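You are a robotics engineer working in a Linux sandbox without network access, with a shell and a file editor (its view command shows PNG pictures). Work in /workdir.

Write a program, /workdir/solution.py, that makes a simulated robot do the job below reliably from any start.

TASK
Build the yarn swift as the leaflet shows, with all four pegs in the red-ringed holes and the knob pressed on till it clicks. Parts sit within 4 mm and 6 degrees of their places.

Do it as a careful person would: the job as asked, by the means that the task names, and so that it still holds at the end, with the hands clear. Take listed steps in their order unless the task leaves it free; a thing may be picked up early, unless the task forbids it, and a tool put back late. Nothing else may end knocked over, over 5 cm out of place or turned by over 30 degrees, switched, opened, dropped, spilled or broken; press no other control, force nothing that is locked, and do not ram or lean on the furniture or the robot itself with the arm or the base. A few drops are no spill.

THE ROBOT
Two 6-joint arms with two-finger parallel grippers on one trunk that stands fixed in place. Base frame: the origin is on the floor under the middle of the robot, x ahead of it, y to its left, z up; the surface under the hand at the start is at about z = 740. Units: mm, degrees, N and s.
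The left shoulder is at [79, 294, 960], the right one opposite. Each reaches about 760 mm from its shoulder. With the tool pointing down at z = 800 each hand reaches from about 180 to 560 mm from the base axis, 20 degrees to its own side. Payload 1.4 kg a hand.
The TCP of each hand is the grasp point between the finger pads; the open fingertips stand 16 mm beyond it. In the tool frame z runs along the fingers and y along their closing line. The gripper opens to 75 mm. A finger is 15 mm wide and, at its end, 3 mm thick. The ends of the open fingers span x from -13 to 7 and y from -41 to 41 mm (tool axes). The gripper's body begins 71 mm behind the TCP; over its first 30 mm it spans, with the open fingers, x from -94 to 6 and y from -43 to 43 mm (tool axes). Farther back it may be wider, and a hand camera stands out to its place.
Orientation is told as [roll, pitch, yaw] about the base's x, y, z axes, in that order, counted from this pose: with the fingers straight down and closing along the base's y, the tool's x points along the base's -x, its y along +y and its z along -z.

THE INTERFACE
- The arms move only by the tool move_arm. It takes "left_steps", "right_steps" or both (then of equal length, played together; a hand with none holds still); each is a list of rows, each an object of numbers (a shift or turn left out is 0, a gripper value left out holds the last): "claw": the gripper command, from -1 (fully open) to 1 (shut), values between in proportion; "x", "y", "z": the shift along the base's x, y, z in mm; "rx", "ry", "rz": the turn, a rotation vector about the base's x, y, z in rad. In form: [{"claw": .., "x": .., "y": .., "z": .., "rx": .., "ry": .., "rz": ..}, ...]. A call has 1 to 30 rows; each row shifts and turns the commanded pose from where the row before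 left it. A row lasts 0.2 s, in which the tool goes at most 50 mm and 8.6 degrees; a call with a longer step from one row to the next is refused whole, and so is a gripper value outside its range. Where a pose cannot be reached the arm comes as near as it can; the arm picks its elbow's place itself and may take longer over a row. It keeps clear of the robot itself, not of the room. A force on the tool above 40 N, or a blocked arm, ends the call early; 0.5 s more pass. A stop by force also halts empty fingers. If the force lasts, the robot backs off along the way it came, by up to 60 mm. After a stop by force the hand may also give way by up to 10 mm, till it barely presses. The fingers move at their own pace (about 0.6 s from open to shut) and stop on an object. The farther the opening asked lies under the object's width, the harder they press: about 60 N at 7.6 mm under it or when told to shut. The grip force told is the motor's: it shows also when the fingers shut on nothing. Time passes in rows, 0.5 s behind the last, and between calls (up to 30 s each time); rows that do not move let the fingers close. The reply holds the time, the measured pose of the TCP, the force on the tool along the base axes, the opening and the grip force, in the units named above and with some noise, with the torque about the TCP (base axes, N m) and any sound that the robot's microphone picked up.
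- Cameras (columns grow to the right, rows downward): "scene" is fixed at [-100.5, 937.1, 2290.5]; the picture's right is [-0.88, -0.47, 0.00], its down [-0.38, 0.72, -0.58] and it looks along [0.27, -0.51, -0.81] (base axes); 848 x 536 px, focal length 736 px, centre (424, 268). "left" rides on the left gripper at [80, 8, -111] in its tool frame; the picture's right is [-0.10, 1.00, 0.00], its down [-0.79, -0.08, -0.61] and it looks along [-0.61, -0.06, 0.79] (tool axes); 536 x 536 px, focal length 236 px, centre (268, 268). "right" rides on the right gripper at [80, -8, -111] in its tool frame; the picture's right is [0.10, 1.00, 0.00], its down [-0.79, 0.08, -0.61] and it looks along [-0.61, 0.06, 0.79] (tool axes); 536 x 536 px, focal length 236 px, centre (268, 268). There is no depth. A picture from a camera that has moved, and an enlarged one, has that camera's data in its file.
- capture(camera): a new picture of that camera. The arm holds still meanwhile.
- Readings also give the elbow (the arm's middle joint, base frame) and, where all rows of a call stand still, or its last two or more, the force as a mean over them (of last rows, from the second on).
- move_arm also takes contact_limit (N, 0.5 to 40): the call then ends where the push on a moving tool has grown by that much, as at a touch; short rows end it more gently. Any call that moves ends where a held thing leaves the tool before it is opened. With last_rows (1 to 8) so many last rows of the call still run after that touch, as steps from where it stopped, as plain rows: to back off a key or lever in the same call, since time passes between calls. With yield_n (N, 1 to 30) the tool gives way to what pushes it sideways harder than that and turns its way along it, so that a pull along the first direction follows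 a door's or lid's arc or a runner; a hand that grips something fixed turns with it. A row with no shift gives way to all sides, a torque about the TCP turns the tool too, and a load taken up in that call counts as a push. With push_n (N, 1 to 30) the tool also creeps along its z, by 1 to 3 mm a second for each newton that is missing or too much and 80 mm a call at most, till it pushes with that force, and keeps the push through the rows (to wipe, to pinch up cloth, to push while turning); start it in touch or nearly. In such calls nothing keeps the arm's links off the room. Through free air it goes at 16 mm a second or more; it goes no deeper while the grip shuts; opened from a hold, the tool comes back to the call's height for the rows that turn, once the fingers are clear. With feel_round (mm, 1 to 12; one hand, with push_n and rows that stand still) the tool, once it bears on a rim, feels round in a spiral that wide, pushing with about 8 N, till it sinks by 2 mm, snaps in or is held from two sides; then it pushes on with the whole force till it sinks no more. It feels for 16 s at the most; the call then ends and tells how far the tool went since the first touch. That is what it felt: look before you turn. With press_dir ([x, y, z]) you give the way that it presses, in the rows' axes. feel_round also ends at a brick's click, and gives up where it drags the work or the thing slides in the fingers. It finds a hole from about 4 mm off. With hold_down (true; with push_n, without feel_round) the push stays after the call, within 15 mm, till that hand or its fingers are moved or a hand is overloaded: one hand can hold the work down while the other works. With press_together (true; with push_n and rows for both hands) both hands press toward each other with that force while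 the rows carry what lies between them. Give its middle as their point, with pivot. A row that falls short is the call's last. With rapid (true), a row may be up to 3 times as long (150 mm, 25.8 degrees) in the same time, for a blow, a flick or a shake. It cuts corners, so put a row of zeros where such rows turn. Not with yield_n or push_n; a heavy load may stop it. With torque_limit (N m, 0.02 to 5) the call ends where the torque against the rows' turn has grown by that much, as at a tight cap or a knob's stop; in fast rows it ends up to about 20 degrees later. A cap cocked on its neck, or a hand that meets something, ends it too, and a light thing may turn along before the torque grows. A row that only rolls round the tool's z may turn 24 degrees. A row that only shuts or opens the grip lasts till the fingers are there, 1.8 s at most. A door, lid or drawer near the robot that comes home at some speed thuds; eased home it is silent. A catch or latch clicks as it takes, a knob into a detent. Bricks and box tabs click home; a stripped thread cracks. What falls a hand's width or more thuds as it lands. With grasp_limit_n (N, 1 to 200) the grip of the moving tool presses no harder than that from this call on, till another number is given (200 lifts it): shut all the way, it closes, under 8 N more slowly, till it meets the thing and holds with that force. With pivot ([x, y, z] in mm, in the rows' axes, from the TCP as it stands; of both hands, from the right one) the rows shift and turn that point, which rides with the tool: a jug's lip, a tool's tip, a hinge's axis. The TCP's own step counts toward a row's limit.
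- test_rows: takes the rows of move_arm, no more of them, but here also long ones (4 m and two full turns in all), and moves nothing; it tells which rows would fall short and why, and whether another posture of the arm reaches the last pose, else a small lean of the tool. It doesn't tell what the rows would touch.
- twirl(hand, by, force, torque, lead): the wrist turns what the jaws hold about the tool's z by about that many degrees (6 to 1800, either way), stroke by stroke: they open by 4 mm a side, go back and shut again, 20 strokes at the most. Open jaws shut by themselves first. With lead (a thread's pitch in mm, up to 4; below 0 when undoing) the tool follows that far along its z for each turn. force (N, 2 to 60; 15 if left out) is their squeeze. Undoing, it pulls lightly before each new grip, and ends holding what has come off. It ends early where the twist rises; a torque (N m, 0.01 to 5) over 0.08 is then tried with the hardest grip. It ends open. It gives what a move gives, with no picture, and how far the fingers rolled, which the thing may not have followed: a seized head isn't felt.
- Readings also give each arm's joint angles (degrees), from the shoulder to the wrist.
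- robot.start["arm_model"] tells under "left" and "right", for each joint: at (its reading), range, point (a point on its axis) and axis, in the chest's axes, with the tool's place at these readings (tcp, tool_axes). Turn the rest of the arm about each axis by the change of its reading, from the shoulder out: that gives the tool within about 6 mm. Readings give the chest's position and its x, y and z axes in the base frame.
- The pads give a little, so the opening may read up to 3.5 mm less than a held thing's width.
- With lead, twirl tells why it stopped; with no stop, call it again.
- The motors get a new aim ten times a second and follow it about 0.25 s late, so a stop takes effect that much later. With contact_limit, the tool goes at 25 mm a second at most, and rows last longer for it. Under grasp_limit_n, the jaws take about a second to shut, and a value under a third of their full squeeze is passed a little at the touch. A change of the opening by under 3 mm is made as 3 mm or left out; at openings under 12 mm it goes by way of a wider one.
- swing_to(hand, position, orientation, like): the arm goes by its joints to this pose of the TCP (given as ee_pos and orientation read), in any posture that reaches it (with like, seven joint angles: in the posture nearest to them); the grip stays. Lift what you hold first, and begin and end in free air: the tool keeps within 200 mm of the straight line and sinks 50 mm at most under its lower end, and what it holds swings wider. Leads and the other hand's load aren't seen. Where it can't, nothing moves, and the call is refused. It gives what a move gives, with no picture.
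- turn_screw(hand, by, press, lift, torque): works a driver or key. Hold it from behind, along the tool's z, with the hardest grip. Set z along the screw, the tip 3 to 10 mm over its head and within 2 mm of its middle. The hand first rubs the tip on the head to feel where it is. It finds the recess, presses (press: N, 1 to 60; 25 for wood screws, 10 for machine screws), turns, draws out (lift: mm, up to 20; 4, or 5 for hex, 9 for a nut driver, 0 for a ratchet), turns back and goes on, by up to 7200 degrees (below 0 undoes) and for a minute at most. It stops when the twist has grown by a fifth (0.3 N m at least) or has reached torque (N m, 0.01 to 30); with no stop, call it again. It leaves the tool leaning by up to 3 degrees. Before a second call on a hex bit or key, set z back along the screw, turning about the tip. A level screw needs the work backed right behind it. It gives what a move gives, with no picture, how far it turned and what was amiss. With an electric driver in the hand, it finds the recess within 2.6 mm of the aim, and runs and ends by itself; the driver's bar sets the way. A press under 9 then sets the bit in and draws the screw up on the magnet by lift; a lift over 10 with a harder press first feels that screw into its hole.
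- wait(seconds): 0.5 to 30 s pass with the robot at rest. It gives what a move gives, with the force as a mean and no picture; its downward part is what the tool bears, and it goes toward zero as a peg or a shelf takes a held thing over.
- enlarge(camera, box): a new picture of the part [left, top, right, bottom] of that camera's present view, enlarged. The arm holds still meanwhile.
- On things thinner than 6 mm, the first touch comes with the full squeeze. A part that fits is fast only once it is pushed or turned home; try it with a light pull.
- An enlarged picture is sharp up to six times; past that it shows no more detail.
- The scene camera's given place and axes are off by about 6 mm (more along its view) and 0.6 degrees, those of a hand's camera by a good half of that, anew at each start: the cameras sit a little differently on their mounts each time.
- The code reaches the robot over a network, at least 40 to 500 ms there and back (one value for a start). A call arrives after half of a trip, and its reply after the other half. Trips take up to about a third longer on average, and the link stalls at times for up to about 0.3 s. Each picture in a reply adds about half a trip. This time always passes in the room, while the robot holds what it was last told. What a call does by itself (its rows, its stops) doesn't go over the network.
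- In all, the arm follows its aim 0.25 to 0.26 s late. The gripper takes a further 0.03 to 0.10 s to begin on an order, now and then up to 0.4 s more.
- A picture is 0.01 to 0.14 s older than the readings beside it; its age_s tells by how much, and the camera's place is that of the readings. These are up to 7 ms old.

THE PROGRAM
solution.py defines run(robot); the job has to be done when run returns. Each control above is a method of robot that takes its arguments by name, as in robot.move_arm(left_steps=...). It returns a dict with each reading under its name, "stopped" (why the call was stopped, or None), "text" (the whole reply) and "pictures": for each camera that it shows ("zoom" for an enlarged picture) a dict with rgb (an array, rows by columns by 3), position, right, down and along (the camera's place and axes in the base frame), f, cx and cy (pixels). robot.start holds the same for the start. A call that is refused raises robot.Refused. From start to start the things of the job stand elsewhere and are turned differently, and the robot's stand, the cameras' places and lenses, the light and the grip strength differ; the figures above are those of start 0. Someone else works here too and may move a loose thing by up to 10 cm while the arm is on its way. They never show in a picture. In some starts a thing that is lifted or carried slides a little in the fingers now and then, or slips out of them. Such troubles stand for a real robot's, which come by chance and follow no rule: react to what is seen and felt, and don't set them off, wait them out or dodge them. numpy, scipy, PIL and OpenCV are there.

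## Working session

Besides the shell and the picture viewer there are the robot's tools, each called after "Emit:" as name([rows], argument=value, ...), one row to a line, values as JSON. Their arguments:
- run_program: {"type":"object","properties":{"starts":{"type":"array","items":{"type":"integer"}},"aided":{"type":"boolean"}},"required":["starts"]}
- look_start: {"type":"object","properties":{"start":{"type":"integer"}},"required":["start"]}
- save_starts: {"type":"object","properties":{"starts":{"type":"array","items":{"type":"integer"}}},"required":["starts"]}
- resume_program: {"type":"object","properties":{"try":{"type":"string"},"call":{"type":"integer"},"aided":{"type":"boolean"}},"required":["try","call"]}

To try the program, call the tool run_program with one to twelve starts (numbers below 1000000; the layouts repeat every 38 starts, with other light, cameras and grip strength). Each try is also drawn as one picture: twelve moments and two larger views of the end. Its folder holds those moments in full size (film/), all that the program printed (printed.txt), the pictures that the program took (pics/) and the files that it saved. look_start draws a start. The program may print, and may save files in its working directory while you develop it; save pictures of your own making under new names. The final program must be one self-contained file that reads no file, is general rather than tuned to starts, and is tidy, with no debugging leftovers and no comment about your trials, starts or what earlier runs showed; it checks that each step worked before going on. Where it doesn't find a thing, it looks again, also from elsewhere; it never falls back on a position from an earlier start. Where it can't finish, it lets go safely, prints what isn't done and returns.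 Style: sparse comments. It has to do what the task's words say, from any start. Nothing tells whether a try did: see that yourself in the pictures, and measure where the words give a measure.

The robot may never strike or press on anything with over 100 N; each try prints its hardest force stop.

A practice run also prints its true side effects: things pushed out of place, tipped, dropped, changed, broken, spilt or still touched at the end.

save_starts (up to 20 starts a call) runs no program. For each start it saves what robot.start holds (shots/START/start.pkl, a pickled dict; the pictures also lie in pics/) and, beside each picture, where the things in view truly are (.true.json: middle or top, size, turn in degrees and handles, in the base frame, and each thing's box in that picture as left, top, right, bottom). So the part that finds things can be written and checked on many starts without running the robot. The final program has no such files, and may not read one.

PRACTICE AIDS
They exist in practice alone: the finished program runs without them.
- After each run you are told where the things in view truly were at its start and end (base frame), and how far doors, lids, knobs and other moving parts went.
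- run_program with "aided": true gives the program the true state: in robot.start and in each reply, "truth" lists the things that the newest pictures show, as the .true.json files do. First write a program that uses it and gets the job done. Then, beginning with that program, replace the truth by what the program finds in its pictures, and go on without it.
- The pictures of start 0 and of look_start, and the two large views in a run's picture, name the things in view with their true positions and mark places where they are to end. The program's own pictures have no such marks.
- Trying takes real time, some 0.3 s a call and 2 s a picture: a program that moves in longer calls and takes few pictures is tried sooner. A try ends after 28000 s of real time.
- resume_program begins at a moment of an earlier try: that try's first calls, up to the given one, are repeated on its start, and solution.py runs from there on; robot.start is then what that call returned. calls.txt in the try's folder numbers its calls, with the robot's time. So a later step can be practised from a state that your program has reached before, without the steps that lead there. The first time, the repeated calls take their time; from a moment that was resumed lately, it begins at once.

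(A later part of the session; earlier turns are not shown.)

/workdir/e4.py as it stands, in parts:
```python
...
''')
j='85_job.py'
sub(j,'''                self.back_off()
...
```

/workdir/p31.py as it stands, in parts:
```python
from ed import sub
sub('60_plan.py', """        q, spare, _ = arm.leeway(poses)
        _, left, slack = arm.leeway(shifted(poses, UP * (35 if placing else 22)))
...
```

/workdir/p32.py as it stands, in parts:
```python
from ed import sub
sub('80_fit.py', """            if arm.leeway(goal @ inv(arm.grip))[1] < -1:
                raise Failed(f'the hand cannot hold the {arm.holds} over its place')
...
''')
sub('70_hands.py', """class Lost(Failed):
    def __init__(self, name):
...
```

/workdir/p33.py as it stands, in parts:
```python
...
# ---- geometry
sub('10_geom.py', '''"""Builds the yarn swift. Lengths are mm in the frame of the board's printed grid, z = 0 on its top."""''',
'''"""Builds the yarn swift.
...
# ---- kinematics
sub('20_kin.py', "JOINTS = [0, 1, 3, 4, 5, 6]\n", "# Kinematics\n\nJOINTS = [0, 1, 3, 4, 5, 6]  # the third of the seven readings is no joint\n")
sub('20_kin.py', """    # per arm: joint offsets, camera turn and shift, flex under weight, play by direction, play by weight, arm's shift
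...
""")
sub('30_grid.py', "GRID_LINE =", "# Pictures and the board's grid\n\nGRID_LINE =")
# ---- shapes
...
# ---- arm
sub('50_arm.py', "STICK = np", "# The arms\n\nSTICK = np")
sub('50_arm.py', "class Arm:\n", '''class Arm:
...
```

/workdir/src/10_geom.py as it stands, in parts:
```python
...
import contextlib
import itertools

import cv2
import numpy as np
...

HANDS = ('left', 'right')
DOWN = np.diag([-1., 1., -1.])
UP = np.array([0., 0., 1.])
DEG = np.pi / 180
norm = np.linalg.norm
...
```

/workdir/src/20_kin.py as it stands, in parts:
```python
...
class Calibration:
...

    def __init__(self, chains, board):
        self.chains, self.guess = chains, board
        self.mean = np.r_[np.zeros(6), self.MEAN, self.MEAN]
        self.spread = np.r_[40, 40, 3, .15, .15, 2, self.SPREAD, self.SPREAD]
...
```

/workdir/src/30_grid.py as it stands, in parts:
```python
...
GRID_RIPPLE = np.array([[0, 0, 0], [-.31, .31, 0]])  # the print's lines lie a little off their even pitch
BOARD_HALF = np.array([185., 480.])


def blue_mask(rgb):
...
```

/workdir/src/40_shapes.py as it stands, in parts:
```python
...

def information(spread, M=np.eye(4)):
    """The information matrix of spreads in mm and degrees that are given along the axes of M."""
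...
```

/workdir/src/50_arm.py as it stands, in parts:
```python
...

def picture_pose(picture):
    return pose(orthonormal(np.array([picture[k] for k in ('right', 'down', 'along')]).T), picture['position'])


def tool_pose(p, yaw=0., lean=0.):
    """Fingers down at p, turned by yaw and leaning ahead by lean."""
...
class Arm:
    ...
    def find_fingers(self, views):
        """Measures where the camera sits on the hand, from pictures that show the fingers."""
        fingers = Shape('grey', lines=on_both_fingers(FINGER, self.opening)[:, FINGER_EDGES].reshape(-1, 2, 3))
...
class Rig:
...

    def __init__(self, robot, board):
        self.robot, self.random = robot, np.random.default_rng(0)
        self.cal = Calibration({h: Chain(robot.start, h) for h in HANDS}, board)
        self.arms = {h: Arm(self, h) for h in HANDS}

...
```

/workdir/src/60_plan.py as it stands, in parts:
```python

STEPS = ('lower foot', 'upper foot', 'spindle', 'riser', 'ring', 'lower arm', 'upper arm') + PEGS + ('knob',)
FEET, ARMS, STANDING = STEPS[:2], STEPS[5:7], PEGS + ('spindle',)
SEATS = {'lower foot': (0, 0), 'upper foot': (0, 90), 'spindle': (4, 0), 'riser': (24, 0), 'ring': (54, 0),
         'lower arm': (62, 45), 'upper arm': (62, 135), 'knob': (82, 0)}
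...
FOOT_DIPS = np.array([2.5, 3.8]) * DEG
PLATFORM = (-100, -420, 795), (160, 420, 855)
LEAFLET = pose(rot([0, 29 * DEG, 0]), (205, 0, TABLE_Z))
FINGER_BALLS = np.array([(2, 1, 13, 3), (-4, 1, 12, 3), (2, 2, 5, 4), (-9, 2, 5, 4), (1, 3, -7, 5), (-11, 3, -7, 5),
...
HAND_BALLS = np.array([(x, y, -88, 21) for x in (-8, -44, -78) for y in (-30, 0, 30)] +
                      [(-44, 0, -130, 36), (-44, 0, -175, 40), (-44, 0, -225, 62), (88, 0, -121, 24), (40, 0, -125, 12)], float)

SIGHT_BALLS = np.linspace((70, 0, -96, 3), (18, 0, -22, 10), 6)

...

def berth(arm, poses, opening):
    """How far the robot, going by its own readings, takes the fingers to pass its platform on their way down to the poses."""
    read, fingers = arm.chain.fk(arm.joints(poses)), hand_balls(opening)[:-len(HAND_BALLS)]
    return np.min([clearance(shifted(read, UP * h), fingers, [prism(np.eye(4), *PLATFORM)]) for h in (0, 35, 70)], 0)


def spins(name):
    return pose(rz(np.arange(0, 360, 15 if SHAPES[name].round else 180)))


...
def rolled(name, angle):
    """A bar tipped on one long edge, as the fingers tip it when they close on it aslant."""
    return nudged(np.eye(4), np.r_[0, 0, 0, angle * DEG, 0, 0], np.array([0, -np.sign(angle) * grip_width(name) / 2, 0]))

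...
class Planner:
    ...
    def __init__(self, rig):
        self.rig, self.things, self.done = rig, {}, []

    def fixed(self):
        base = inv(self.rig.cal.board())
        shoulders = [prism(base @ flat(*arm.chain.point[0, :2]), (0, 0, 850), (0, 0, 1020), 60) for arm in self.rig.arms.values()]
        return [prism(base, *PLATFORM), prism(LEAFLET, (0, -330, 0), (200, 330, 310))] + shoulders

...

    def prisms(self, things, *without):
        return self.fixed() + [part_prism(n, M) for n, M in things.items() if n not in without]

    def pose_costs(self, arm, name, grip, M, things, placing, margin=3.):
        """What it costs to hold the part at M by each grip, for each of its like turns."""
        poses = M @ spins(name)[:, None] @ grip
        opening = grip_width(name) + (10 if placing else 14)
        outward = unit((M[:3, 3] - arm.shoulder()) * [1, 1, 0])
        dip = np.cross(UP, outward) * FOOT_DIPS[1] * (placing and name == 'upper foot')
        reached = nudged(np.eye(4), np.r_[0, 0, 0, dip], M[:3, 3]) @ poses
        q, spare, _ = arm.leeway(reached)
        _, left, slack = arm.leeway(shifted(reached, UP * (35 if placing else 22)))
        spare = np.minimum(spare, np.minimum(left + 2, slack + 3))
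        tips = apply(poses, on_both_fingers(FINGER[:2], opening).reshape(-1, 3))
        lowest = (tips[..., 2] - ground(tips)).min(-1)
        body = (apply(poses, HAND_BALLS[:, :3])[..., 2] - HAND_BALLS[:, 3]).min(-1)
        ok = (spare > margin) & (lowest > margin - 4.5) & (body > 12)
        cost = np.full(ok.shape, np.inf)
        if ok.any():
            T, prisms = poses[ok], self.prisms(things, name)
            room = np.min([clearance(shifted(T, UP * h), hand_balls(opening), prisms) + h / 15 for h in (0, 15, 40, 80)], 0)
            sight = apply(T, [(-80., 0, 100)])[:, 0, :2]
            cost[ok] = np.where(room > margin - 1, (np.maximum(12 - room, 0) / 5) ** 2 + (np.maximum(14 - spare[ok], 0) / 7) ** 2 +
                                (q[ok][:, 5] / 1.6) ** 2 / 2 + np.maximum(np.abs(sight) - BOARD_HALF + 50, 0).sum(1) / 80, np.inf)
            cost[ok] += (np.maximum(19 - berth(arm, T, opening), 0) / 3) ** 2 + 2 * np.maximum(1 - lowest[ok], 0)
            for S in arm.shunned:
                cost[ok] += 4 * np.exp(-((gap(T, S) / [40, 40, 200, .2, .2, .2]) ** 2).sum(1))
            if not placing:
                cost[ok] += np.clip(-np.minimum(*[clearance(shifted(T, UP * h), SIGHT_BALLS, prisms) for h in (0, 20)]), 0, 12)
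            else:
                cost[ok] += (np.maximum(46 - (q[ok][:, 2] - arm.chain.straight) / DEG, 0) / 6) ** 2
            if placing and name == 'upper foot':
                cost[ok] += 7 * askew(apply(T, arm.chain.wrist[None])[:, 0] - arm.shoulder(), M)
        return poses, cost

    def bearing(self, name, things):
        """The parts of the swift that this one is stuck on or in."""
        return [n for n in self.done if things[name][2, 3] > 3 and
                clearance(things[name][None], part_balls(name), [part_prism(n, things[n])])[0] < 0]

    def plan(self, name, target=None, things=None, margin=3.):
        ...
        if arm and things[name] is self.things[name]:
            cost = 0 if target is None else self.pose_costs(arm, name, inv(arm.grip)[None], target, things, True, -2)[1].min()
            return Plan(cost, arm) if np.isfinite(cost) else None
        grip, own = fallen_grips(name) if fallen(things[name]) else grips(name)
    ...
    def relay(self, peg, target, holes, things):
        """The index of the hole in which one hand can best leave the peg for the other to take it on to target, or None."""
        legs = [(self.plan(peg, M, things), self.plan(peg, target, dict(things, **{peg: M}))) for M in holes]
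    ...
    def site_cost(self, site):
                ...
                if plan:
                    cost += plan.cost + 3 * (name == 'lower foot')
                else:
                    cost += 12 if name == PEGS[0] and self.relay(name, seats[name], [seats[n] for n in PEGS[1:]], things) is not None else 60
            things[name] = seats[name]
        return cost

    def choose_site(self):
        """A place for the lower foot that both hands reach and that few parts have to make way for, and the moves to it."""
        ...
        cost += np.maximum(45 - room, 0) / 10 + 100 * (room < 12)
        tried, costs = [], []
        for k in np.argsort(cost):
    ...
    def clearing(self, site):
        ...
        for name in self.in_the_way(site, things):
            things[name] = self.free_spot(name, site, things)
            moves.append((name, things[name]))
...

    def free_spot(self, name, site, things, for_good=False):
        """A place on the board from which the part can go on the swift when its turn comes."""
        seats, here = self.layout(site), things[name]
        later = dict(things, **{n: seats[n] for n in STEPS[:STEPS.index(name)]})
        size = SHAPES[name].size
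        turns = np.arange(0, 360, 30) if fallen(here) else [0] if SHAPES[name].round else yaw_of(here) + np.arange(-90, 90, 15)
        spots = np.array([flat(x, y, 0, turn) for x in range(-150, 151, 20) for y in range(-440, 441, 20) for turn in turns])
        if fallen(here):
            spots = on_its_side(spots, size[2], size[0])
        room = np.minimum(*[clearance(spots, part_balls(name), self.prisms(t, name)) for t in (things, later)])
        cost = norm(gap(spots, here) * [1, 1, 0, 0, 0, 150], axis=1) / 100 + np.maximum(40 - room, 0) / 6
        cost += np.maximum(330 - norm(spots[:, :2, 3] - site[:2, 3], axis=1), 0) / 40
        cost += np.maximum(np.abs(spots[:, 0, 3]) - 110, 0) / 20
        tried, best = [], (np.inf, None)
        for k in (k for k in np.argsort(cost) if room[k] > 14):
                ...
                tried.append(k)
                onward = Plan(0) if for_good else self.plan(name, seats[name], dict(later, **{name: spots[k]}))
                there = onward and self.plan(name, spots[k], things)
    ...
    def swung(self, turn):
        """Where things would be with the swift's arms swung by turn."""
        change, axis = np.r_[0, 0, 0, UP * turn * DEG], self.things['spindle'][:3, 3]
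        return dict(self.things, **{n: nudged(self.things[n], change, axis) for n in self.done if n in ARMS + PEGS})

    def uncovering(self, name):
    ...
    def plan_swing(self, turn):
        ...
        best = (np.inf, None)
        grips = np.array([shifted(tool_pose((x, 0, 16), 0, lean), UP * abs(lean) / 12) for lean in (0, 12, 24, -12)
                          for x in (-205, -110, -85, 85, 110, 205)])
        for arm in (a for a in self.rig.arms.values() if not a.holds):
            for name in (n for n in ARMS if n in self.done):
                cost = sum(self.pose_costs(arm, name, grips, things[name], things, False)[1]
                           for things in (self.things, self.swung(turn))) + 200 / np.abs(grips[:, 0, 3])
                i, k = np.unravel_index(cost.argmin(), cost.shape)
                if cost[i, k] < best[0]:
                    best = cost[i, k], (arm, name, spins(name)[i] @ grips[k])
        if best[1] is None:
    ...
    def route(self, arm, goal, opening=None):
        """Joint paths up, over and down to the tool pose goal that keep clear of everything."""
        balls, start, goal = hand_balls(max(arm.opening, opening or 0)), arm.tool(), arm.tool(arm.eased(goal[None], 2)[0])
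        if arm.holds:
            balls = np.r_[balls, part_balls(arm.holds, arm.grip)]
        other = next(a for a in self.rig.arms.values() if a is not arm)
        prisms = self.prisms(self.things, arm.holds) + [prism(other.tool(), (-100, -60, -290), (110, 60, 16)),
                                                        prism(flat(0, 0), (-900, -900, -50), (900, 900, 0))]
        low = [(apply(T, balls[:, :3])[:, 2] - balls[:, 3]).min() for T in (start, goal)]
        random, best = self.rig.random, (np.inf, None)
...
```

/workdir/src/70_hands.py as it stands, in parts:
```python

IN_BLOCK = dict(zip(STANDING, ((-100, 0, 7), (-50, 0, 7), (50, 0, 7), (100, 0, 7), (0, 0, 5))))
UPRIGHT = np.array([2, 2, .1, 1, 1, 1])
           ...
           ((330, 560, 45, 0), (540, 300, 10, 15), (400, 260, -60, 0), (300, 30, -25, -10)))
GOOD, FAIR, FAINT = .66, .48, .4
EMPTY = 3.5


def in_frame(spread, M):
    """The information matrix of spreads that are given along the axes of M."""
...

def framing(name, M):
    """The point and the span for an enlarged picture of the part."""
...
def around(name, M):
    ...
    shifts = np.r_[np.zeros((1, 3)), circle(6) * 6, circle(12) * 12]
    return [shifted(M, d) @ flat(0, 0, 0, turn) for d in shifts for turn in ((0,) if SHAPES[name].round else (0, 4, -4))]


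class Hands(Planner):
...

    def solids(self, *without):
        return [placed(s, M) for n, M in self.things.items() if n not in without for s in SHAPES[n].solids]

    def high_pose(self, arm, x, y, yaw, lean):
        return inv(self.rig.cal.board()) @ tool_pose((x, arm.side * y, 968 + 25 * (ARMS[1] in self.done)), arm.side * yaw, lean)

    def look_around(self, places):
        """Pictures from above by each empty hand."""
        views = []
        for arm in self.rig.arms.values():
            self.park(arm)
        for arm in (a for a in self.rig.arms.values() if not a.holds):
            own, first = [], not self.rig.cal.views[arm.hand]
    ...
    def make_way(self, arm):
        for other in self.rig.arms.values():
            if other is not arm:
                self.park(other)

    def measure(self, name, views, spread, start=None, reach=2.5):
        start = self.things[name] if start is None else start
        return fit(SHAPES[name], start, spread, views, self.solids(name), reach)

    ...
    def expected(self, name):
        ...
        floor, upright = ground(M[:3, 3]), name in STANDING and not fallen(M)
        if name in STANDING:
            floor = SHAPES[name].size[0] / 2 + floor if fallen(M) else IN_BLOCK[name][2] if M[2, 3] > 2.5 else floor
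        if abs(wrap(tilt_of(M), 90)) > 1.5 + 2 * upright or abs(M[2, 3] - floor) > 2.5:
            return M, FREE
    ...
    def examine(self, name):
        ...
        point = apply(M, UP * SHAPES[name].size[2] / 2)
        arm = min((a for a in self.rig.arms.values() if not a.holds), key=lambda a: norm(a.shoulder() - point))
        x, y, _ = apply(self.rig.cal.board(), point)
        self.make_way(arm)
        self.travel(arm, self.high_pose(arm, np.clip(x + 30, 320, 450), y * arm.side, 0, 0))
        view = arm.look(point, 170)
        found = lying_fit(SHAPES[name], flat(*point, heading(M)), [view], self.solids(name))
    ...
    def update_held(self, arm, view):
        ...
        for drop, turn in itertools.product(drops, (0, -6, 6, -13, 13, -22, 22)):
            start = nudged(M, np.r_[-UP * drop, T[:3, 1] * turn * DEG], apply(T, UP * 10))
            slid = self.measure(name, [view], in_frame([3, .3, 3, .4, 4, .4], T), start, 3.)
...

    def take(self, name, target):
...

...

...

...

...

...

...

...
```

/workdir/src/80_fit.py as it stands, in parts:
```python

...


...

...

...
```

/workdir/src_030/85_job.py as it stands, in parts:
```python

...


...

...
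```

```bash
cd /workdir && cat > p34.py <<'E'
from ed import sub
def between(f,a,b,new):
    f='src/'+f;s=open(f).read();assert s.count(a)==1 and s.count(b)==1,(a,b,s.count(a),s.count(b))
    open(f,'w').write(s[:s.index(a)]+new+s[s.index(b):])
P='60_plan.py'
sub(P, "STEPS = (", "# Planning\n\nSTEPS = (")
sub(P, "SEATS = {", "# height and turn in the finished swift\nSEATS = {")
sub(P, "PLATFORM = (-100, -420, 795), (160, 420, 855)\n", "PLATFORM = (-100, -420, 795), (160, 420, 855)  # the robot's own, in its base frame\n")
sub(P, """                      [(-44, 0, -130, 36), (-44, 0, -175, 40), (-44, 0, -225, 62), (88, 0, -121, 24), (40, 0, -125, 12)], float)

""", """                      [(-44, 0, -130, 36), (-44, 0, -175, 40), (-44, 0, -225, 62),
                       (88, 0, -121, 24), (40, 0, -125, 12)], float)
""")
sub(P, '''"""How far the robot, going by its own readings, takes the fingers to pass its platform on their way down to the poses."""''',
 '''"""By how much the robot's own readings have the fingers clear its platform on their way down to the poses."""''')
sub(P, """    return np.min([clearance(shifted(read, UP * h), fingers, [prism(np.eye(4), *PLATFORM)]) for h in (0, 35, 70)], 0)
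""", """    return lifted_clearance(read, (0, 35, 70), fingers, [prism(np.eye(4), *PLATFORM)])
""")
sub(P, """def berth(""", """def lifted_clearance(poses, lifts, balls, prisms, bonus=0.):
    return np.min([clearance(shifted(poses, UP * h), balls, prisms) + h * bonus for h in lifts], 0)


def berth(""")
sub(P, """def spins(name):
""", '''def spins(name):
    """The turns that leave the part looking the same."""
''')
sub(P, "    return nudged(np.eye(4), np.r_[0, 0, 0, angle * DEG, 0, 0], np.array([0, -np.sign(angle) * grip_width(name) / 2, 0]))",
 "    return pivoted(np.eye(4), [angle * DEG, 0, 0], np.array([0, -np.sign(angle) * grip_width(name) / 2, 0]))")
sub(P, """        shoulders = [prism(base @ flat(*arm.chain.point[0, :2]), (0, 0, 850), (0, 0, 1020), 60) for arm in self.rig.arms.values()]
""", """        shoulders = [prism(base @ flat(*arm.chain.point[0, :2]), (0, 0, 850), (0, 0, 1020), 60) for arm in self.arms]
""")
sub(P, """        self.rig, self.things, self.done = rig, {}, []
""", """        self.rig, self.arms, self.things, self.done = rig, list(rig.arms.values()), {}, []
""")
between(P, "    def pose_costs(", "    def bearing(", '''    def pose_costs(self, arm, name, grip, M, things, placing, margin=3.):
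        """The tool's poses, and what it costs, to hold the part at M by each grip, for each of its like turns."""
        poses, opening = M @ spins(name)[:, None] @ grip, grip_width(name) + (10 if placing else 14)
        notched = placing and name == 'upper foot'
        dip = np.cross(UP, unit((M[:3, 3] - arm.shoulder()) * [1, 1, 0])) * FOOT_DIPS[1] * notched
        reached = pivoted(poses, dip, M[:3, 3])
        q, spare, _ = arm.leeway(reached)
        _, left, slack = arm.leeway(shifted(reached, UP * (35 if placing else 22)))
        spare = np.minimum(spare, np.minimum(left + 2, slack + 3))
        tips = apply(poses, on_both_fingers(FINGER[:2], opening).reshape(-1, 3))
        lowest = (tips[..., 2] - ground(tips)).min(-1)
        body = (apply(poses, HAND_BALLS[:, :3])[..., 2] - HAND_BALLS[:, 3]).min(-1)
        ok = (spare > margin) & (lowest > margin - 4.5) & (body > 12)
        costs = np.full(ok.shape, np.inf)
        if not ok.any():
            return poses, costs
        T, q, prisms = poses[ok], q[ok], self.prisms(things, name)
        room = lifted_clearance(T, (0, 15, 40, 80), hand_balls(opening), prisms, 1 / 15)
        cost = (short_of(12, room) / 5) ** 2 + (short_of(19, berth(arm, T, opening)) / 3) ** 2
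        cost += (short_of(14, spare[ok]) / 7) ** 2 + (q[:, 5] / 1.6) ** 2 / 2 + 2 * short_of(1, lowest[ok])
        looked_at = apply(T, [(-80., 0, 100)])[:, 0, :2]
        cost += short_of(50, BOARD_HALF - np.abs(looked_at)).sum(1) / 80
        for S in arm.shunned:
            cost += 4 * np.exp(-((gap(T, S) / [40, 40, 200, .2, .2, .2]) ** 2).sum(1))
        if placing:
            cost += (short_of(46, (q[:, 2] - arm.chain.straight) / DEG) / 6) ** 2
        else:
            cost += np.clip(-lifted_clearance(T, (0, 20), SIGHT_BALLS, prisms), 0, 12)
        if notched:
            cost += 7 * askew(apply(T, arm.chain.wrist[None])[:, 0] - arm.shoulder(), M)
        costs[ok] = np.where(room > margin - 1, cost, np.inf)
        return poses, costs

    def held_costs(self, arm, target, things):
        return self.pose_costs(arm, arm.holds, inv(arm.grip)[None], target, things, True, -2)[1][:, 0]

''')
sub(P, "            cost = 0 if target is None else self.pose_costs(arm, name, inv(arm.grip)[None], target, things, True, -2)[1].min()\n",
       "            cost = 0 if target is None else self.held_costs(arm, target, things).min()\n")
sub(P, '''"""The index of the hole in which one hand can best leave the peg for the other to take it on to target, or None."""''',
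 '''"""The index of the hole in which one hand can best leave the peg for the other to take it on, or None."""''')
sub(P, """                    cost += plan.cost + 3 * (name == 'lower foot')
                else:
                    cost += 12 if name == PEGS[0] and self.relay(name, seats[name], [seats[n] for n in PEGS[1:]], things) is not None else 60
""", """                    cost += plan.cost + 3 * (name == 'lower foot')
                elif name == PEGS[0]:
                    cost += 60 if self.relay(name, seats[name], [seats[n] for n in PEGS[1:]], things) is None else 12
                else:
                    cost += 60
""")
between(P, "    def choose_site(", "        tried, costs = [], []", '''    def rough_site_costs(self, sites):
        where = (self.rig.cal.board() @ sites)[:, :2, 3]
        left, right = [norm(where - arm.chain.point[0, :2], axis=1) for arm in self.arms]
        cost = short_of(left, 460) / 12 + short_of(right, 430) / 12 + short_of(400, where[:, 0]) / 15
        cost += short_of(np.abs(sites[:, 0, 3]), 70) / 8 + 4 * askew(sites[:, :3, 3] - self.arms[0].shoulder(), sites)
        feet = np.r_[part_balls(FEET[0]), part_balls(FEET[1], flat(0, 0, 0, 90))]
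        arms = np.concatenate([part_balls(n, flat(0, 0, *SEATS[n])) for n in ARMS])
        for name, M in self.things.items():
            if name not in STANDING + FEET[:1]:
                room = clearance(sites, part_balls(FEET[0]) if name == FEET[1] else feet, [part_prism(name, M)])
                cost += (room < 10) * (100 if name == 'block' else 8 if name in ARMS else 4)
                cost += np.clip(25 - room, 0, 15) / 15
        room = clearance(sites, arms, self.fixed() + [part_prism(n, self.things[n]) for n in PEGS])
        return cost + short_of(45, room) / 10 + 100 * (room < 12)

    def choose_site(self):
        """A place for the lower foot that both hands reach and few parts have to make way for, and the moves to it."""
        base, here = inv(self.rig.cal.board()), self.things['lower foot']
        sites = [here] + [flat(*apply(base, (x, y, BOARD_TOP))[:2], 0, turn) for x in range(370, 461, 15)
                          for y in range(-120, 101, 20) for turn in range(0, 180, 5)]
        poses = np.array(sites)
        cost = self.rough_site_costs(poses) + 2 * (np.arange(len(sites)) > 0)
''')
sub('30_grid.py', "BOARD_HALF = np.array([185., 480.])\n", "BOARD_HALF = np.array([185., 480.])\nBOARD_TOP = 746.  # in the base frame\n")
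sub(P, """        turns = np.arange(0, 360, 30) if fallen(here) else [0] if SHAPES[name].round else yaw_of(here) + np.arange(-90, 90, 15)
        spots = np.array([flat(x, y, 0, turn) for x in range(-150, 151, 20) for y in range(-440, 441, 20) for turn in turns])
""", """        turns = [0] if SHAPES[name].round else yaw_of(here) + np.arange(-90, 90, 15)
        spots = np.array([flat(x, y, 0, turn) for x in range(-150, 151, 20) for y in range(-440, 441, 20)
                          for turn in (range(0, 360, 30) if fallen(here) else turns)])
""")
sub(P, """axis=1) / 100 + np.maximum(40 - room, 0) / 6
        cost += np.maximum(330 - norm(spots[:, :2, 3] - site[:2, 3], axis=1), 0) / 40
        cost += np.maximum(np.abs(spots[:, 0, 3]) - 110, 0) / 20
""", """axis=1) / 100 + short_of(40, room) / 6
        cost += short_of(330, norm(spots[:, :2, 3] - site[:2, 3], axis=1)) / 40
        cost += short_of(np.abs(spots[:, 0, 3]), 110) / 20
""")
sub(P, """        change, axis = np.r_[0, 0, 0, UP * turn * DEG], self.things['spindle'][:3, 3]
        return dict(self.things, **{n: nudged(self.things[n], change, axis) for n in self.done if n in ARMS + PEGS})
""", """        change = pivoted(np.eye(4), UP * turn * DEG, self.things['spindle'][:3, 3])
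        return dict(self.things, **{n: change @ self.things[n] for n in self.done if n in ARMS + PEGS})
""")
sub(P, """        grips = np.array([shifted(tool_pose((x, 0, 16), 0, lean), UP * abs(lean) / 12) for lean in (0, 12, 24, -12)
""", """        holds = np.array([tool_pose((x, 0, 16 + abs(lean) / 12), 0, lean) for lean in (0, 12, 24, -12)
""")
sub(P, """self.pose_costs(arm, name, grips, things[name], things, False)[1]
                           for things in (self.things, self.swung(turn))) + 200 / np.abs(grips[:, 0, 3])""", """self.pose_costs(arm, name, holds, things[name], things, False)[1]
                           for things in (self.things, self.swung(turn))) + 200 / np.abs(holds[:, 0, 3])""")
sub(P, "spins(name)[i] @ grips[k])", "spins(name)[i] @ holds[k])")
sub(P, """        balls, start, goal = hand_balls(max(arm.opening, opening or 0)), arm.tool(), arm.tool(arm.eased(goal[None], 2)[0])
""", """        start, goal = arm.tool(), arm.tool(arm.eased(goal[None], 2)[0])
        balls = hand_balls(max(arm.opening, opening or 0))
""")
sub(P, """        other = next(a for a in self.rig.arms.values() if a is not arm)
        prisms = self.prisms(self.things, arm.holds) + [prism(other.tool(), (-100, -60, -290), (110, 60, 16)),
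                                                        prism(flat(0, 0), (-900, -900, -50), (900, 900, 0))]
""", """        other_hand = prism(self.other(arm).tool(), (-100, -60, -290), (110, 60, 16))
        prisms = self.prisms(self.things, arm.holds) + [other_hand, prism(flat(0, 0), (-900, -900, -50), (900, 900, 0))]
""")
sub(P, """    def prisms(self""", """    def other(self, arm):
        return self.arms[arm is self.arms[0]]

    def free_arms(self):
        return [arm for arm in self.arms if not arm.holds]

    def prisms(self""")
sub(P, "for arm in (a for a in self.rig.arms.values() if not a.holds):", "for arm in self.free_arms():")

H='70_hands.py'
sub(H, "IN_BLOCK = ", "# Handling\n\nIN_BLOCK = ")
sub(H, "GOOD, FAIR, FAINT = .66, .48, .4\nEMPTY = 3.5\n", "GOOD, FAIR, FAINT = .66, .48, .4  # support of a fit\nEMPTY = 3.5  # fingers that close further hold nothing\n")
between(H, "def in_frame(", "def framing(", "")
sub(H, """    return [shifted(M, d) @ flat(0, 0, 0, turn) for d in shifts for turn in ((0,) if SHAPES[name].round else (0, 4, -4))]
""", """    turns = (0,) if SHAPES[name].round else (0, 4, -4)
    return [shifted(M, d) @ flat(0, 0, 0, turn) for d in shifts for turn in turns]
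""")
between(H, "    def solids(self", "    def look_around(", '''    def high_pose(self, arm, x, y, yaw, lean):
        z = 968 + 25 * (ARMS[1] in self.done)
        return inv(self.rig.cal.board()) @ tool_pose((x, arm.side * y, z), arm.side * yaw, lean)

''')
sub(H, "for arm in (a for a in self.rig.arms.values() if not a.holds):", "for arm in self.free_arms():")
sub(H, "min((a for a in self.rig.arms.values() if not a.holds), key=", "min(self.free_arms(), key=")
sub(H, """        for other in self.rig.arms.values():
            if other is not arm:
                self.park(other)
""", """        self.park(self.other(arm))

    def look_at(self, arm, name):
        return arm.look(*framing(name, self.things[name]))
""")
sub(H, """        if name in STANDING:
            floor = SHAPES[name].size[0] / 2 + floor if fallen(M) else IN_BLOCK[name][2] if M[2, 3] > 2.5 else floor
""", """        if upright and M[2, 3] > 2.5:
            floor = IN_BLOCK[name][2]
        elif name in STANDING and not upright:
            floor += SHAPES[name].size[0] / 2
""")
sub(H, "start = nudged(M, np.r_[-UP * drop, T[:3, 1] * turn * DEG], apply(T, UP * 10))", "start = shifted(pivoted(M, T[:3, 1] * turn * DEG, apply(T, UP * 10)), -UP * drop)")
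between(H, "    def take(self", "    def holding(", '''    def reach_round(self, plan, name):
        """Brings the open fingers round the part, measuring it on the way; returns the tool pose aimed at."""
        arm, grip, tilt = plan.arm, inv(self.things[name]) @ plan.pick, tilt_of(self.things[name])
        above = top_of(name, self.things[name]) - plan.pick[2, 3] + 23
        opening = grip_width(name) + 14 + 4 * (name in PEGS) + abs(plan.roll) / 3
        self.make_way(arm)
        self.travel(arm, shifted(plan.pick, UP * (above + 13)), opening)
        arm.rest()
        views = [self.look_at(arm, name)]
        self.update_loose(name, views)
        if abs(tilt_of(self.things[name]) - tilt) > 6:
            raise Lost(name)
        goal = self.things[name] @ grip
        dbg('over', None, err=gap(arm.tool(), goal) * [1, 1, 1, 57, 57, 57])
        arm.move(shifted(goal, UP * above), speed=55)
        arm.settle(shifted(goal, UP * above), 3.5, 2)
        arm.move(goal, speed=55)
        upright = name in STANDING and not fallen(self.things[name])
        allowed = [2.5, 1.8, 4] if upright else [2.5, 4, 2] if SHAPES[name].round else [6, 4, 2.5]
        for attempt in range(4):
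            views.append(self.look_at(arm, name))
            self.update_loose(name, views[-2:])
            goal = self.things[name] @ grip
            miss = gap(inv(goal) @ arm.tool(), np.eye(4))
            dbg('at grip', None, miss=miss * [1, 1, 1, 57, 57, 57])
            if (np.abs(miss) < np.array(allowed + [.035, .035, .05]) * (1 + attempt / 3)).all():
                return goal
            arm.settle(goal, 1.3, 2)
        raise Failed(f'the hand does not get round the {name}')

    def take(self, name, target):
        plan = self.plan(name, target) or self.plan(name, target, margin=0)
        if plan is None:
            raise Failed(f'no hand can take the {name}')
        dbg('take ' + name, None, hand=plan.arm.hand, cost=plan.cost, roll=plan.roll)
        arm, goal = plan.arm, self.reach_round(plan, name)
        arm.claw(0)
        dbg('shut', None, opening=arm.opening)
        if not -4.5 < arm.opening - grip_width(name) < 3:
            raise Failed(f'the fingers missed the {name}')
        view = self.look_at(arm, name)
        closing = arm.tool()[:3, 1]
        pushed = closing * (closing @ gap(arm.tool(), goal)[:3])
        centred = shifted(self.things[name] @ rolled(name, plan.roll), pushed)
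        found = self.measure(name, [view], [2, 2, .15 + abs(plan.roll) / 6, 1, 1, 2], centred, 3)
        dbg('gripped', view, found, moved=gap(found.M, self.things[name]) * [1, 1, 1, 57, 57, 57], grip=(inv(arm.tool()) @ found.M)[:3, 3])
        arm.holds, arm.grip, pinch = name, inv(arm.tool()) @ found.M, arm.opening
        arm.rise(28, 45, free=False)
        if arm.opening < pinch - 2.5:
            arm.holds = None
            raise Lost(name)
        return arm

''')
between(H, "    def facing(", "    def bring(", '''    def facing(self, arm, target):
        """The like turn of target at which the hand holds the part best."""
        costs = self.held_costs(arm, target, self.things)
        if not np.isfinite(costs.min()):
            raise Failed(f'the hand cannot bring the {arm.holds} to its place')
        return spins(arm.holds)[costs.argmin()]

    def carry(self, arm, M):
        self.make_way(arm)
        self.travel(arm, M @ inv(arm.grip))

''')
sub(H, """        self.carry(arm, shifted(goal, UP * 22))
""", """        self.carry(arm, shifted(goal, UP * 22))
        arm.rest()
        self.sight(arm)
""")
sub(H, "arm.move(shifted(arm.tool(), UP * (top_of(name, self.things[name]) + 32 - arm.tool()[2, 3])), speed=60)", "arm.rise(top_of(name, self.things[name]) + 32 - arm.tool()[2, 3], 60)")
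sub(H, "[arm.look(*framing(name, self.things[name]))])", "[self.look_at(arm, name)])")
sub(H, "        name, self.things[arm.holds], arm.holds = arm.holds, arm.held(), None\n", "        name, arm.holds = arm.holds, None\n        self.things[name] = arm.held()\n")

F='80_fit.py'
sub(F, "THREADED = ", "# Fitting\n\nTHREADED = ")
sub(F, "KNOB_RESTS = 3.\n", "KNOB_RESTS = 3.  # above its seat, before it is pressed\n# how exactly a part is aimed: outward, sideways and in yaw at 50 mm\nAIM_WITHIN = {'upper foot': (.45, .22, .2), 'upper arm': (.4, .3, .4), **dict.fromkeys(STANDING, (.6, .6, .6))}\n")
sub(F, '''"""How a held part is to pass its rims when the shoulder alone lets it down, which is the arm's most exact motion."""''', '''"""How a held part is to pass its rims when the shoulder alone lets it down, the arm's most exact motion."""''')
sub(F, "M = nudged(M, np.r_[0, 0, 0, self.axis * angle], self.pivot)", "M = pivoted(M, self.axis * angle, self.pivot)")
sub(F, "        return np.r_[shift[:2], 0 if self.round else wrap(yaw_of(self.R) - yaw_of(self.turned_to(M, self.last)), 180) * DEG]\n",
 "        turn = 0 if self.round else wrap(yaw_of(self.R) - yaw_of(self.turned_to(M, self.last)), 180)\n        return np.r_[shift[:2], turn * DEG]\n")
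sub(F, "[nudged(upright, np.r_[0, 0, 0, lean], apply(upright, UP * 10)) for lean in leans]", "[pivoted(upright, lean, apply(upright, UP * 10)) for lean in leans]")
sub(F, """        name, views = arm.holds, []
        within = np.array({'upper foot': [.45, .22, .2], 'upper arm': [.4, .3, .4]}.get(name, [.6] * 3 if name in STANDING else [.4] * 3))
""", """        name, views, within = arm.holds, [], np.array(AIM_WITHIN.get(arm.holds, (.4, .4, .4)))
""")
sub(F, '''"""Slides a part that rests on a rim round the spindle towards its place, its free side dipped so that it catches."""''', '''"""Slides a part that rests on a rim towards its place, with its free side dipped so that it catches."""''')
sub(F, """            self.clicked = any('heard' in line and ('snap' in line or 'click' in line) for line in reply['text'].splitlines())
""", """            self.clicked = bool(re.search('heard.*(snap|click)', reply['text']))
""")
sub('10_geom.py', "import itertools\n", "import itertools\nimport re\n")
sub(F, """        self.make_way(arm)
        self.travel(arm, shifted(goal @ spin, UP * (rim + room)) @ inv(arm.grip))
""", """        self.carry(arm, shifted(goal @ spin, UP * (rim + room)))
""")
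sub(F, "views = [arm.look(*framing(name, self.things[name]))]", "views = [self.look_at(arm, name)]")

J='85_job.py'
sub(J, "@contextlib.contextmanager", "# The job\n\n@contextlib.contextmanager")
sub(J, """        loose = [n for n in ('block',) + ARMS + FEET + ('riser', 'ring', 'knob') + STANDING if n not in self.done and not self.holder(n)]
""", """        largest_first = ('block',) + ARMS + FEET + ('riser', 'ring', 'knob') + STANDING
        loose = [n for n in largest_first if n not in self.done and not self.holder(n)]
""")
sub(J, """        borne = [n for n in self.done if n in PEGS and self.holes[n][0] == name]
        self.move_along([name] + borne + list(ARMS[1:]) * (name == ARMS[0] and ARMS[1] in self.done), best.M @ inv(before))
""", """        along = [n for n in self.done if n in (name, ARMS[1]) or n in PEGS and self.holes[n][0] == name]
        self.move_along(along, best.M @ inv(before))
""")
sub(J, """        free = sorted(((a, s) for a in ARMS for s in (1, -1) if (a, s) not in taken), key=lambda h: -norm(self.hole(*h)[:2, 3] - near))
""", """        free = [hole for hole in itertools.product(ARMS, (1, -1)) if hole not in taken]
        free.sort(key=lambda hole: -norm(self.hole(*hole)[:2, 3] - near))
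""")
sub(J, "arm.move(shifted(arm.tool(), UP * 45), speed=50)", "arm.rise(45, 50)")
sub(J, "arm.move(shifted(arm.tool(), UP * min(70, 205 - arm.tool()[2, 3])), speed=50, free=False)", "arm.rise(min(70, 205 - arm.tool()[2, 3]), 50, free=False)")
sub(J, """            walls += [placed(solid, self.things[n]) for n in ARMS if n in self.done for solid in SHAPES[n].solids]
""", """            walls += solids_of({n: self.things[n] for n in ARMS if n in self.done})
""")
sub(J, "class Builder(Fitter):\n", '''class Builder(Fitter):
    """Goes through the leaflet's steps and recovers from troubles."""

''')
sub(J, '''"""Goes through the leaflet's steps, and takes stock again after any trouble and at the end."""''', '''"""Takes stock first, after any trouble and at the end; tells whether the swift was seen complete."""''')
import re
for f in (P,H,F,J):
    s=open('src/'+f).read()
    s=s.replace('self.rig.arms.values()','self.arms').replace('self.solids(name)','solids_of(self.things, name)').replace('in_frame(','information(')
    open('src/'+f,'w').write(s)
E
python p34.py && awk 'length>120 {print FILENAME":"FNR": "$0}' src/*.py | grep -v "dbg(" | sed 's/^src\///'
cat > replay.py <<'E'
"""replay.py RUN [a=>b ...]: feeds a recorded try to the source and compares the calls"""
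import sys,dev,numpy as np,time
log,notes=dev.load('runs/'+sys.argv[1]);code=dev.src('src/[0-8]*.py')
for x in sys.argv[2:]:
    a,b=x.split('=>');assert a in code;code=code.replace(a,b)
G={'dbg':lambda *a,**k:None};exec(code,G)
def flatten(x):
    if isinstance(x,dict): return [v for k in sorted(x) for v in [k]+flatten(x[k])]
    if isinstance(x,(list,tuple)): return [v for y in x for v in flatten(y)]
    return [x]
class Stop(BaseException): pass
class R:
    class Refused(Exception): pass
    def __init__(s): s.i=0;s.worst=0;s.start=s.reply(0)
    def reply(s,i):
        r=dict(log[i][2]);r['pictures']={c:dev.pic(log,i,c) for c in r.get('pictures',{})};return r
    def __getattr__(s,name):
        def f(**k):
            s.i+=1;n,a,_=log[s.i];A,B=flatten(a),flatten(k)
            d=max([abs(x-y) if not isinstance(x,str) else 9*(x!=y) for x,y in zip(A,B)]) if n==name and len(A)==len(B) else 99
            s.worst=max(s.worst,d)
            if d>.05: print(sys.argv[1],'differs at',s.i,name,n,len(A),len(B),d);raise Stop
            return s.reply(s.i)
        return f
r=R()
try: print(sys.argv[1],G['Builder'](r).build(),r.i,len(log)-1,'worst %.1e'%r.worst)
except Stop: pass
E
for r in 030_start78 030_start83; do OMP_NUM_THREADS=1 python replay.py $r 'FOOT_DIPS[1] * notched=>0' & done; wait
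```

```text
Trouble: the riser is not where it was
030_start83 True 484 484 worst 2.3e-11
Trouble: the fingers missed the upper foot
030_start78 True 455 455 worst 1.3e-11
```

```bash
cd /workdir && cat > p35.py <<'E'
from ed import sub
P='60_plan.py';H='70_hands.py';J='85_job.py'
sub(P, '''    def free_spot(self, name, site, things, for_good=False):
        """A place on the board from which the part can go on the swift when its turn comes."""
        seats, here = self.layout(site), things[name]
        later = dict(things, **{n: seats[n] for n in STEPS[:STEPS.index(name)]})
        size = SHAPES[name].size
''', '''    def free_spot(self, name, things, site=None):
        """A place on the board for the part; with a site, one from which it can go on the swift when its turn comes."""
        seats, here, size = {} if site is None else self.layout(site), things[name], SHAPES[name].size
        later = dict(things, **{n: seats[n] for n in STEPS[:STEPS.index(name)] if seats})
''')
sub(P, """        cost += short_of(330, norm(spots[:, :2, 3] - site[:2, 3], axis=1)) / 40
        cost += short_of(np.abs(spots[:, 0, 3]), 110) / 20
""", """        cost += short_of(np.abs(spots[:, 0, 3]), 110) / 20
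        if seats:
            cost += short_of(330, norm(spots[:, :2, 3] - site[:2, 3], axis=1)) / 40
""")
sub(P, "onward = Plan(0) if for_good else self.plan(name, seats[name], dict(later, **{name: spots[k]}))", "onward = self.plan(name, seats[name], dict(later, **{name: spots[k]})) if seats else Plan(0)")
sub(P, "self.free_spot(name, site, things)", "self.free_spot(name, things, site)")
sub(H, """                self.put_aside(arm)
""", """                self.set_down(arm, self.free_spot(arm.holds, self.things, levelled(self.things[FEET[0]], 0)))
""")
sub(H, """    def put_aside(self, arm, for_good=False):
        self.set_down(arm, self.free_spot(arm.holds, levelled(self.things[FEET[0]], 0), self.things, for_good))

""", "")
sub(J, """        for arm in self.arms:
            with told():
                if arm.holds:
                    self.put_aside(arm, for_good=True)
            with told():
                self.park(arm)
""", """        for arm in self.arms * 3:
            with told():
                if arm.holds:
                    self.set_down(arm, self.free_spot(arm.holds, self.things))
            self.back_off(shun=True)
            with told():
                self.park(arm)
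""")
sub(J, """@contextlib.contextmanager
""", """TROUBLES = Failed, LookupError, ValueError  # a fit or plan that breaks down counts as a failed step


@contextlib.contextmanager
""")
sub(J, """    except Failed as trouble:
        print('Trouble:', trouble)


""", """    except TROUBLES as trouble:
        print('Trouble:', trouble)


""")
sub(J, """            except Failed as trouble:
                print('Trouble:', trouble)
                dbg('TROUBLE', None, e=str(trouble))
""", """            except TROUBLES as trouble:
                print('Trouble:', trouble)
                dbg('TROUBLE', None, e=str(trouble) if isinstance(trouble, Failed) else print(traceback.format_exc()))
""")
sub(J, "Rig(robot, flat(430, 20, 746))", "Rig(robot)")
sub('50_arm.py', """    def __init__(self, robot, board):
""", """    def __init__(self, robot):
""")
sub('50_arm.py', "for h in HANDS}, board)", "for h in HANDS})")
sub('20_kin.py', """    def __init__(self, chains, board):
        self.chains, self.guess = chains, board
""", """    def __init__(self, chains):
        self.chains, self.guess = chains, flat(430, 0, BOARD_TOP)  # the search for the board begins straight ahead
""")
sub('30_grid.py', "BOARD_HALF = np.array([185., 480.])\nBOARD_TOP = 746.  # in the base frame\n", "")
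sub('10_geom.py', "HANDS = ('left', 'right')\n", "HANDS = ('left', 'right')\nBOARD_HALF = np.array([185., 480.])\nBOARD_TOP = 746.  # in the base frame\n")
E
python p35.py
cat > build.sh <<'E'
#!/bin/bash
# build.sh [experiment file]; without one: the final program, with the dbg lines taken out
cd /workdir
if [ -n "$1" ]; then cat src/[0-8]*.py dev_rec.py $1 > solution.py; else cat src/*.py | grep -v '^ *dbg(' > solution.py; fi
python -c "import ast;ast.parse(open('solution.py').read())" && wc -l solution.py
E
cat > lint.py <<'E'
import ast,re,builtins,collections
s=open('solution.py').read();t=ast.parse(s)
loads=collections.Counter(n.id for n in ast.walk(t) if isinstance(n,ast.Name) and isinstance(n.ctx,ast.Load))
attrs=collections.Counter(n.attr for n in ast.walk(t) if isinstance(n,ast.Attribute) and isinstance(n.ctx,ast.Load))
for n in ast.walk(t):
    if isinstance(n,(ast.FunctionDef,ast.ClassDef)) and not n.name.startswith('__') and not loads[n.name] and not attrs[n.name]: print('unused def',n.name)
    if isinstance(n,ast.Attribute) and isinstance(n.ctx,ast.Store) and not attrs[n.attr]: print('unused attr',n.attr)
    if isinstance(n,ast.FunctionDef):
        st={m.id for m in ast.walk(n) if isinstance(m,ast.Name) and isinstance(m.ctx,ast.Store)}|{a.arg for a in n.args.args}
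        ld={m.id for m in ast.walk(n) if isinstance(m,ast.Name) and isinstance(m.ctx,ast.Load)}
        for x in st-ld-{'_','self'}: print('unused local',n.name,x)
top={m.id for n in t.body if isinstance(n,ast.Assign) for m in ast.walk(n) if isinstance(m,ast.Name) and isinstance(m.ctx,ast.Store)}
for x in top:
    if not loads[x]: print('unused const',x)
defined={n.id for n in ast.walk(t) if isinstance(n,ast.Name) and isinstance(n.ctx,ast.Store)}|{n.name for n in ast.walk(t) if isinstance(n,(ast.FunctionDef,ast.ClassDef,ast.ExceptHandler))}|{n.arg for n in ast.walk(t) if isinstance(n,ast.arg)}|{(a.asname or a.name) for n in ast.walk(t) if isinstance(n,(ast.Import,ast.ImportFrom)) for a in n.names}|set(dir(builtins))
print('undefined',set(loads)-defined)
print('long',[i+1 for i,l in enumerate(s.split('\n')) if len(l)>120],'blank',[s[:m.start()].count('\n') for m in re.finditer('\n{4}',s)])
E
./build.sh && python lint.py; grep -n "Builder(\|Rig(\|free_spot(\|put_aside\|Calibration(" t2[01].py t8[0-9].py ex1[012].py | cut -c1-120
```

```text
2294 solution.py
unused def picture_pose
unused local offset_from_seat rim
undefined set()
long [] blank [436]
t20.py:6:    r=R();r.start=pickle.load(open(f'shots/{k}/start.pkl','rb'));B,things=L[k];rig=Rig(r,B);P=Planner(rig);P.th
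t88.py:5:    try: M=j.free_spot('spindle',site,j.things);print(M[:3,3],heading(M),heading(j.things['spindle']),time.time
ex10.py:5:    job = robot.job = Builder(robot)
ex11.py:23:    job = robot.job = Builder(robot)
ex12.py:5:    job = robot.job = Builder(robot)
```

```bash
cd /workdir && cat > p36.py <<'E'
from ed import sub
import re,glob
sub('50_arm.py', """def picture_pose(picture):
    return pose(orthonormal(np.array([picture[k] for k in ('right', 'down', 'along')]).T), picture['position'])


""", "")
sub('80_fit.py', """        goal, rim = self.seat(name)
        miss = gap(arm.held(), goal @ spin)
        dbg('DEPTH ' + name, None, rim=rim, miss=miss * [1, 1, 1, 57, 57, 57], own=miss[:3] @ (goal @ spin)[:3, :2])
        return goal @ spin, miss[:3]
""", """        goal = self.seat(name)[0] @ spin
        miss = gap(arm.held(), goal)
        dbg('DEPTH ' + name, None, rim=self.seat(name)[1], miss=miss * [1, 1, 1, 57, 57, 57], own=miss[:3] @ goal[:3, :2])
        return goal, miss[:3]
""")
for f in sorted(glob.glob('src/*.py')):
    s=open(f).read().strip('\n')+'\n'
    open(f,'w').write(s if '10_' in f else '\n\n'+s)
s=open('t20.py').read().replace('rig=Rig(r,B);','rig=Rig(r);rig.cal.guess=B;');open('t20.py','w').write(s)
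E
python p36.py; ./build.sh && python lint.py; (OMP_NUM_THREADS=1 python t21.py $(seq 0 12) > o1.txt 2>&1 & OMP_NUM_THREADS=1 python t21.py $(seq 13 25) > o2.txt 2>&1; wait); cat o1.txt o2.txt | cut -c1-170
```

```text
2289 solution.py
undefined set()
long [] blank []
0 30s [400 -40] 150 lower foot> l2 | l2 r0 l4 l4 l2 r1 r2 r1 r0 r0 l2 sw r -84
1 32s [385 -20] 94 lower foot> r3 | l9 r0 l4 l6 l1 r1 r2 r0 r0 r0 l2 sw l -84
2 37s [400 -60] 114 knob> l0 lower foot> r1 | l3 r0 l4 l4 r1 r0 r2 r2 r0 r0 l2 sw r -84
3 36s [415 -60] 54 upper arm> r1 lower foot> r2 | l5 r0 l5 l4 l1 r1 r2 r1 r0 r0 l3 sw r -84
4 31s [415 -60] 99 lower foot> l3 | l8 r0 l5 l5 l1 r1 r2 r1 r0 r0 l2 sw r -84
5 43s [415 -20] 125 upper arm> r0 lower foot> r1 | l2 r0 l5 l4 r1 r1 r2 r3 r0 r0 l2 sw r -84
6 27s [430 100] 79 knob> l0 lower foot> l1 | l6 r1 l5 l4 l0 l3 l2 l2 r2 r0 l2 sw l -84
7 42s [385 -80] 155 upper arm> r1 lower foot> r0 | l4 r0 l5 l4 l2 r1 r2 r0 r0 r0 r2 sw r -84
8 20s [370  80] 94 lower foot> l0 | l8 r0 l4 l4 l0 r2 l1 r1 r1 r0 l2 sw l -84
9 23s [400   0] 150 ring> l0 upper arm> roll17 r7 lower foot> l1 | l4 r0 l4 l4 l1 r2 l2 r2 r0 r0 l2 sw r -84
10 25s [400 -40] 109 lower foot> r0 | l4 r0 l4 l5 l1 r1 r2 r2 r0 r0 l2 sw r -84
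11 32s [400 -40] 109 knob> l0 lower foot> r1 | l4 r0 l4 l4 l1 r1 r2 r2 r0 r0 l2 sw r -84
12 30s [400   0] 109 lower foot> l2 | l5 r0 l4 l4 l1 r1 l3 r2 r0 r0 l2 sw l 84
13 28s [445  40] 59 ring> l0 lower foot> r2 | l3 r1 l4 l4 l1 l2 l4 r5 r0 r0 l3 sw l -84
14 41s [400 -40] 150 upper arm> r1 knob> l0 lower foot> r5 | l2 r0 l4 l6 l2 r1 r2 r1 r0 r0 l2 sw r -84
15 32s [400 -80] 19 lower foot> r1 | r4 r0 l5 l4 l1 r1 r2 r2 r0 r0 r2 sw r 85
16 45s [385  40] 155 upper arm> r0 knob> l0 lower foot> l1 | roll9 l7 r0 l4 l4 l0 r1 l2 r3 r0 r0 l2 sw r -84
17 33s [415 -20] 119 lower arm> l1 lower foot> r1 | l3 r0 l4 l6 l2 r1 r2 r2 r0 r0 l3 sw r -84
18 36s [400 -40] 150 upper arm> r1 lower foot> l1 | l2 r0 l4 l6 l2 r1 r2 r1 r0 r0 l2 sw r -84
19 32s [400  20] 135 upper arm> r2 lower foot> l1 | l4 r0 l4 l5 l1 r1 l3 r2 r0 r0 l2 sw l 85
20 31s [430  60] 69 knob> l2 lower foot> l0 | l4 r1 l4 l4 l1 l2 l3 r2 r1 r0 l2 sw l -84
21 27s [400 -40] 150 upper arm> r1 lower foot> l1 | l2 r0 l5 l4 l2 r1 r2 r1 r0 r0 l2 sw r -84
22 29s [ 415 -100] 49 upper arm> r1 lower foot> r2 | roll9 l8 r0 l5 l4 l3 r1 r2 r1 r0 r0 l2 sw r -84
23 38s [385 -20] 99 lower foot> r0 | l7 r0 l4 l4 roll-17 l7 r1 r2 r1 r0 r0 l2 sw l 84
24 30s [400 -20] 150 lower foot> r0 | l2 r0 l4 l4 l1 r1 r4 r1 r0 r0 l2 sw r 84
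25 34s [400 -20] 160 lower foot> r0 | l5 r0 l4 r5 l1 r1 r4 r1 r0 r0 l2 sw r 84
```

```bash
cd /workdir; ./build.sh ex8.py
```

```text
2381 solution.py
```

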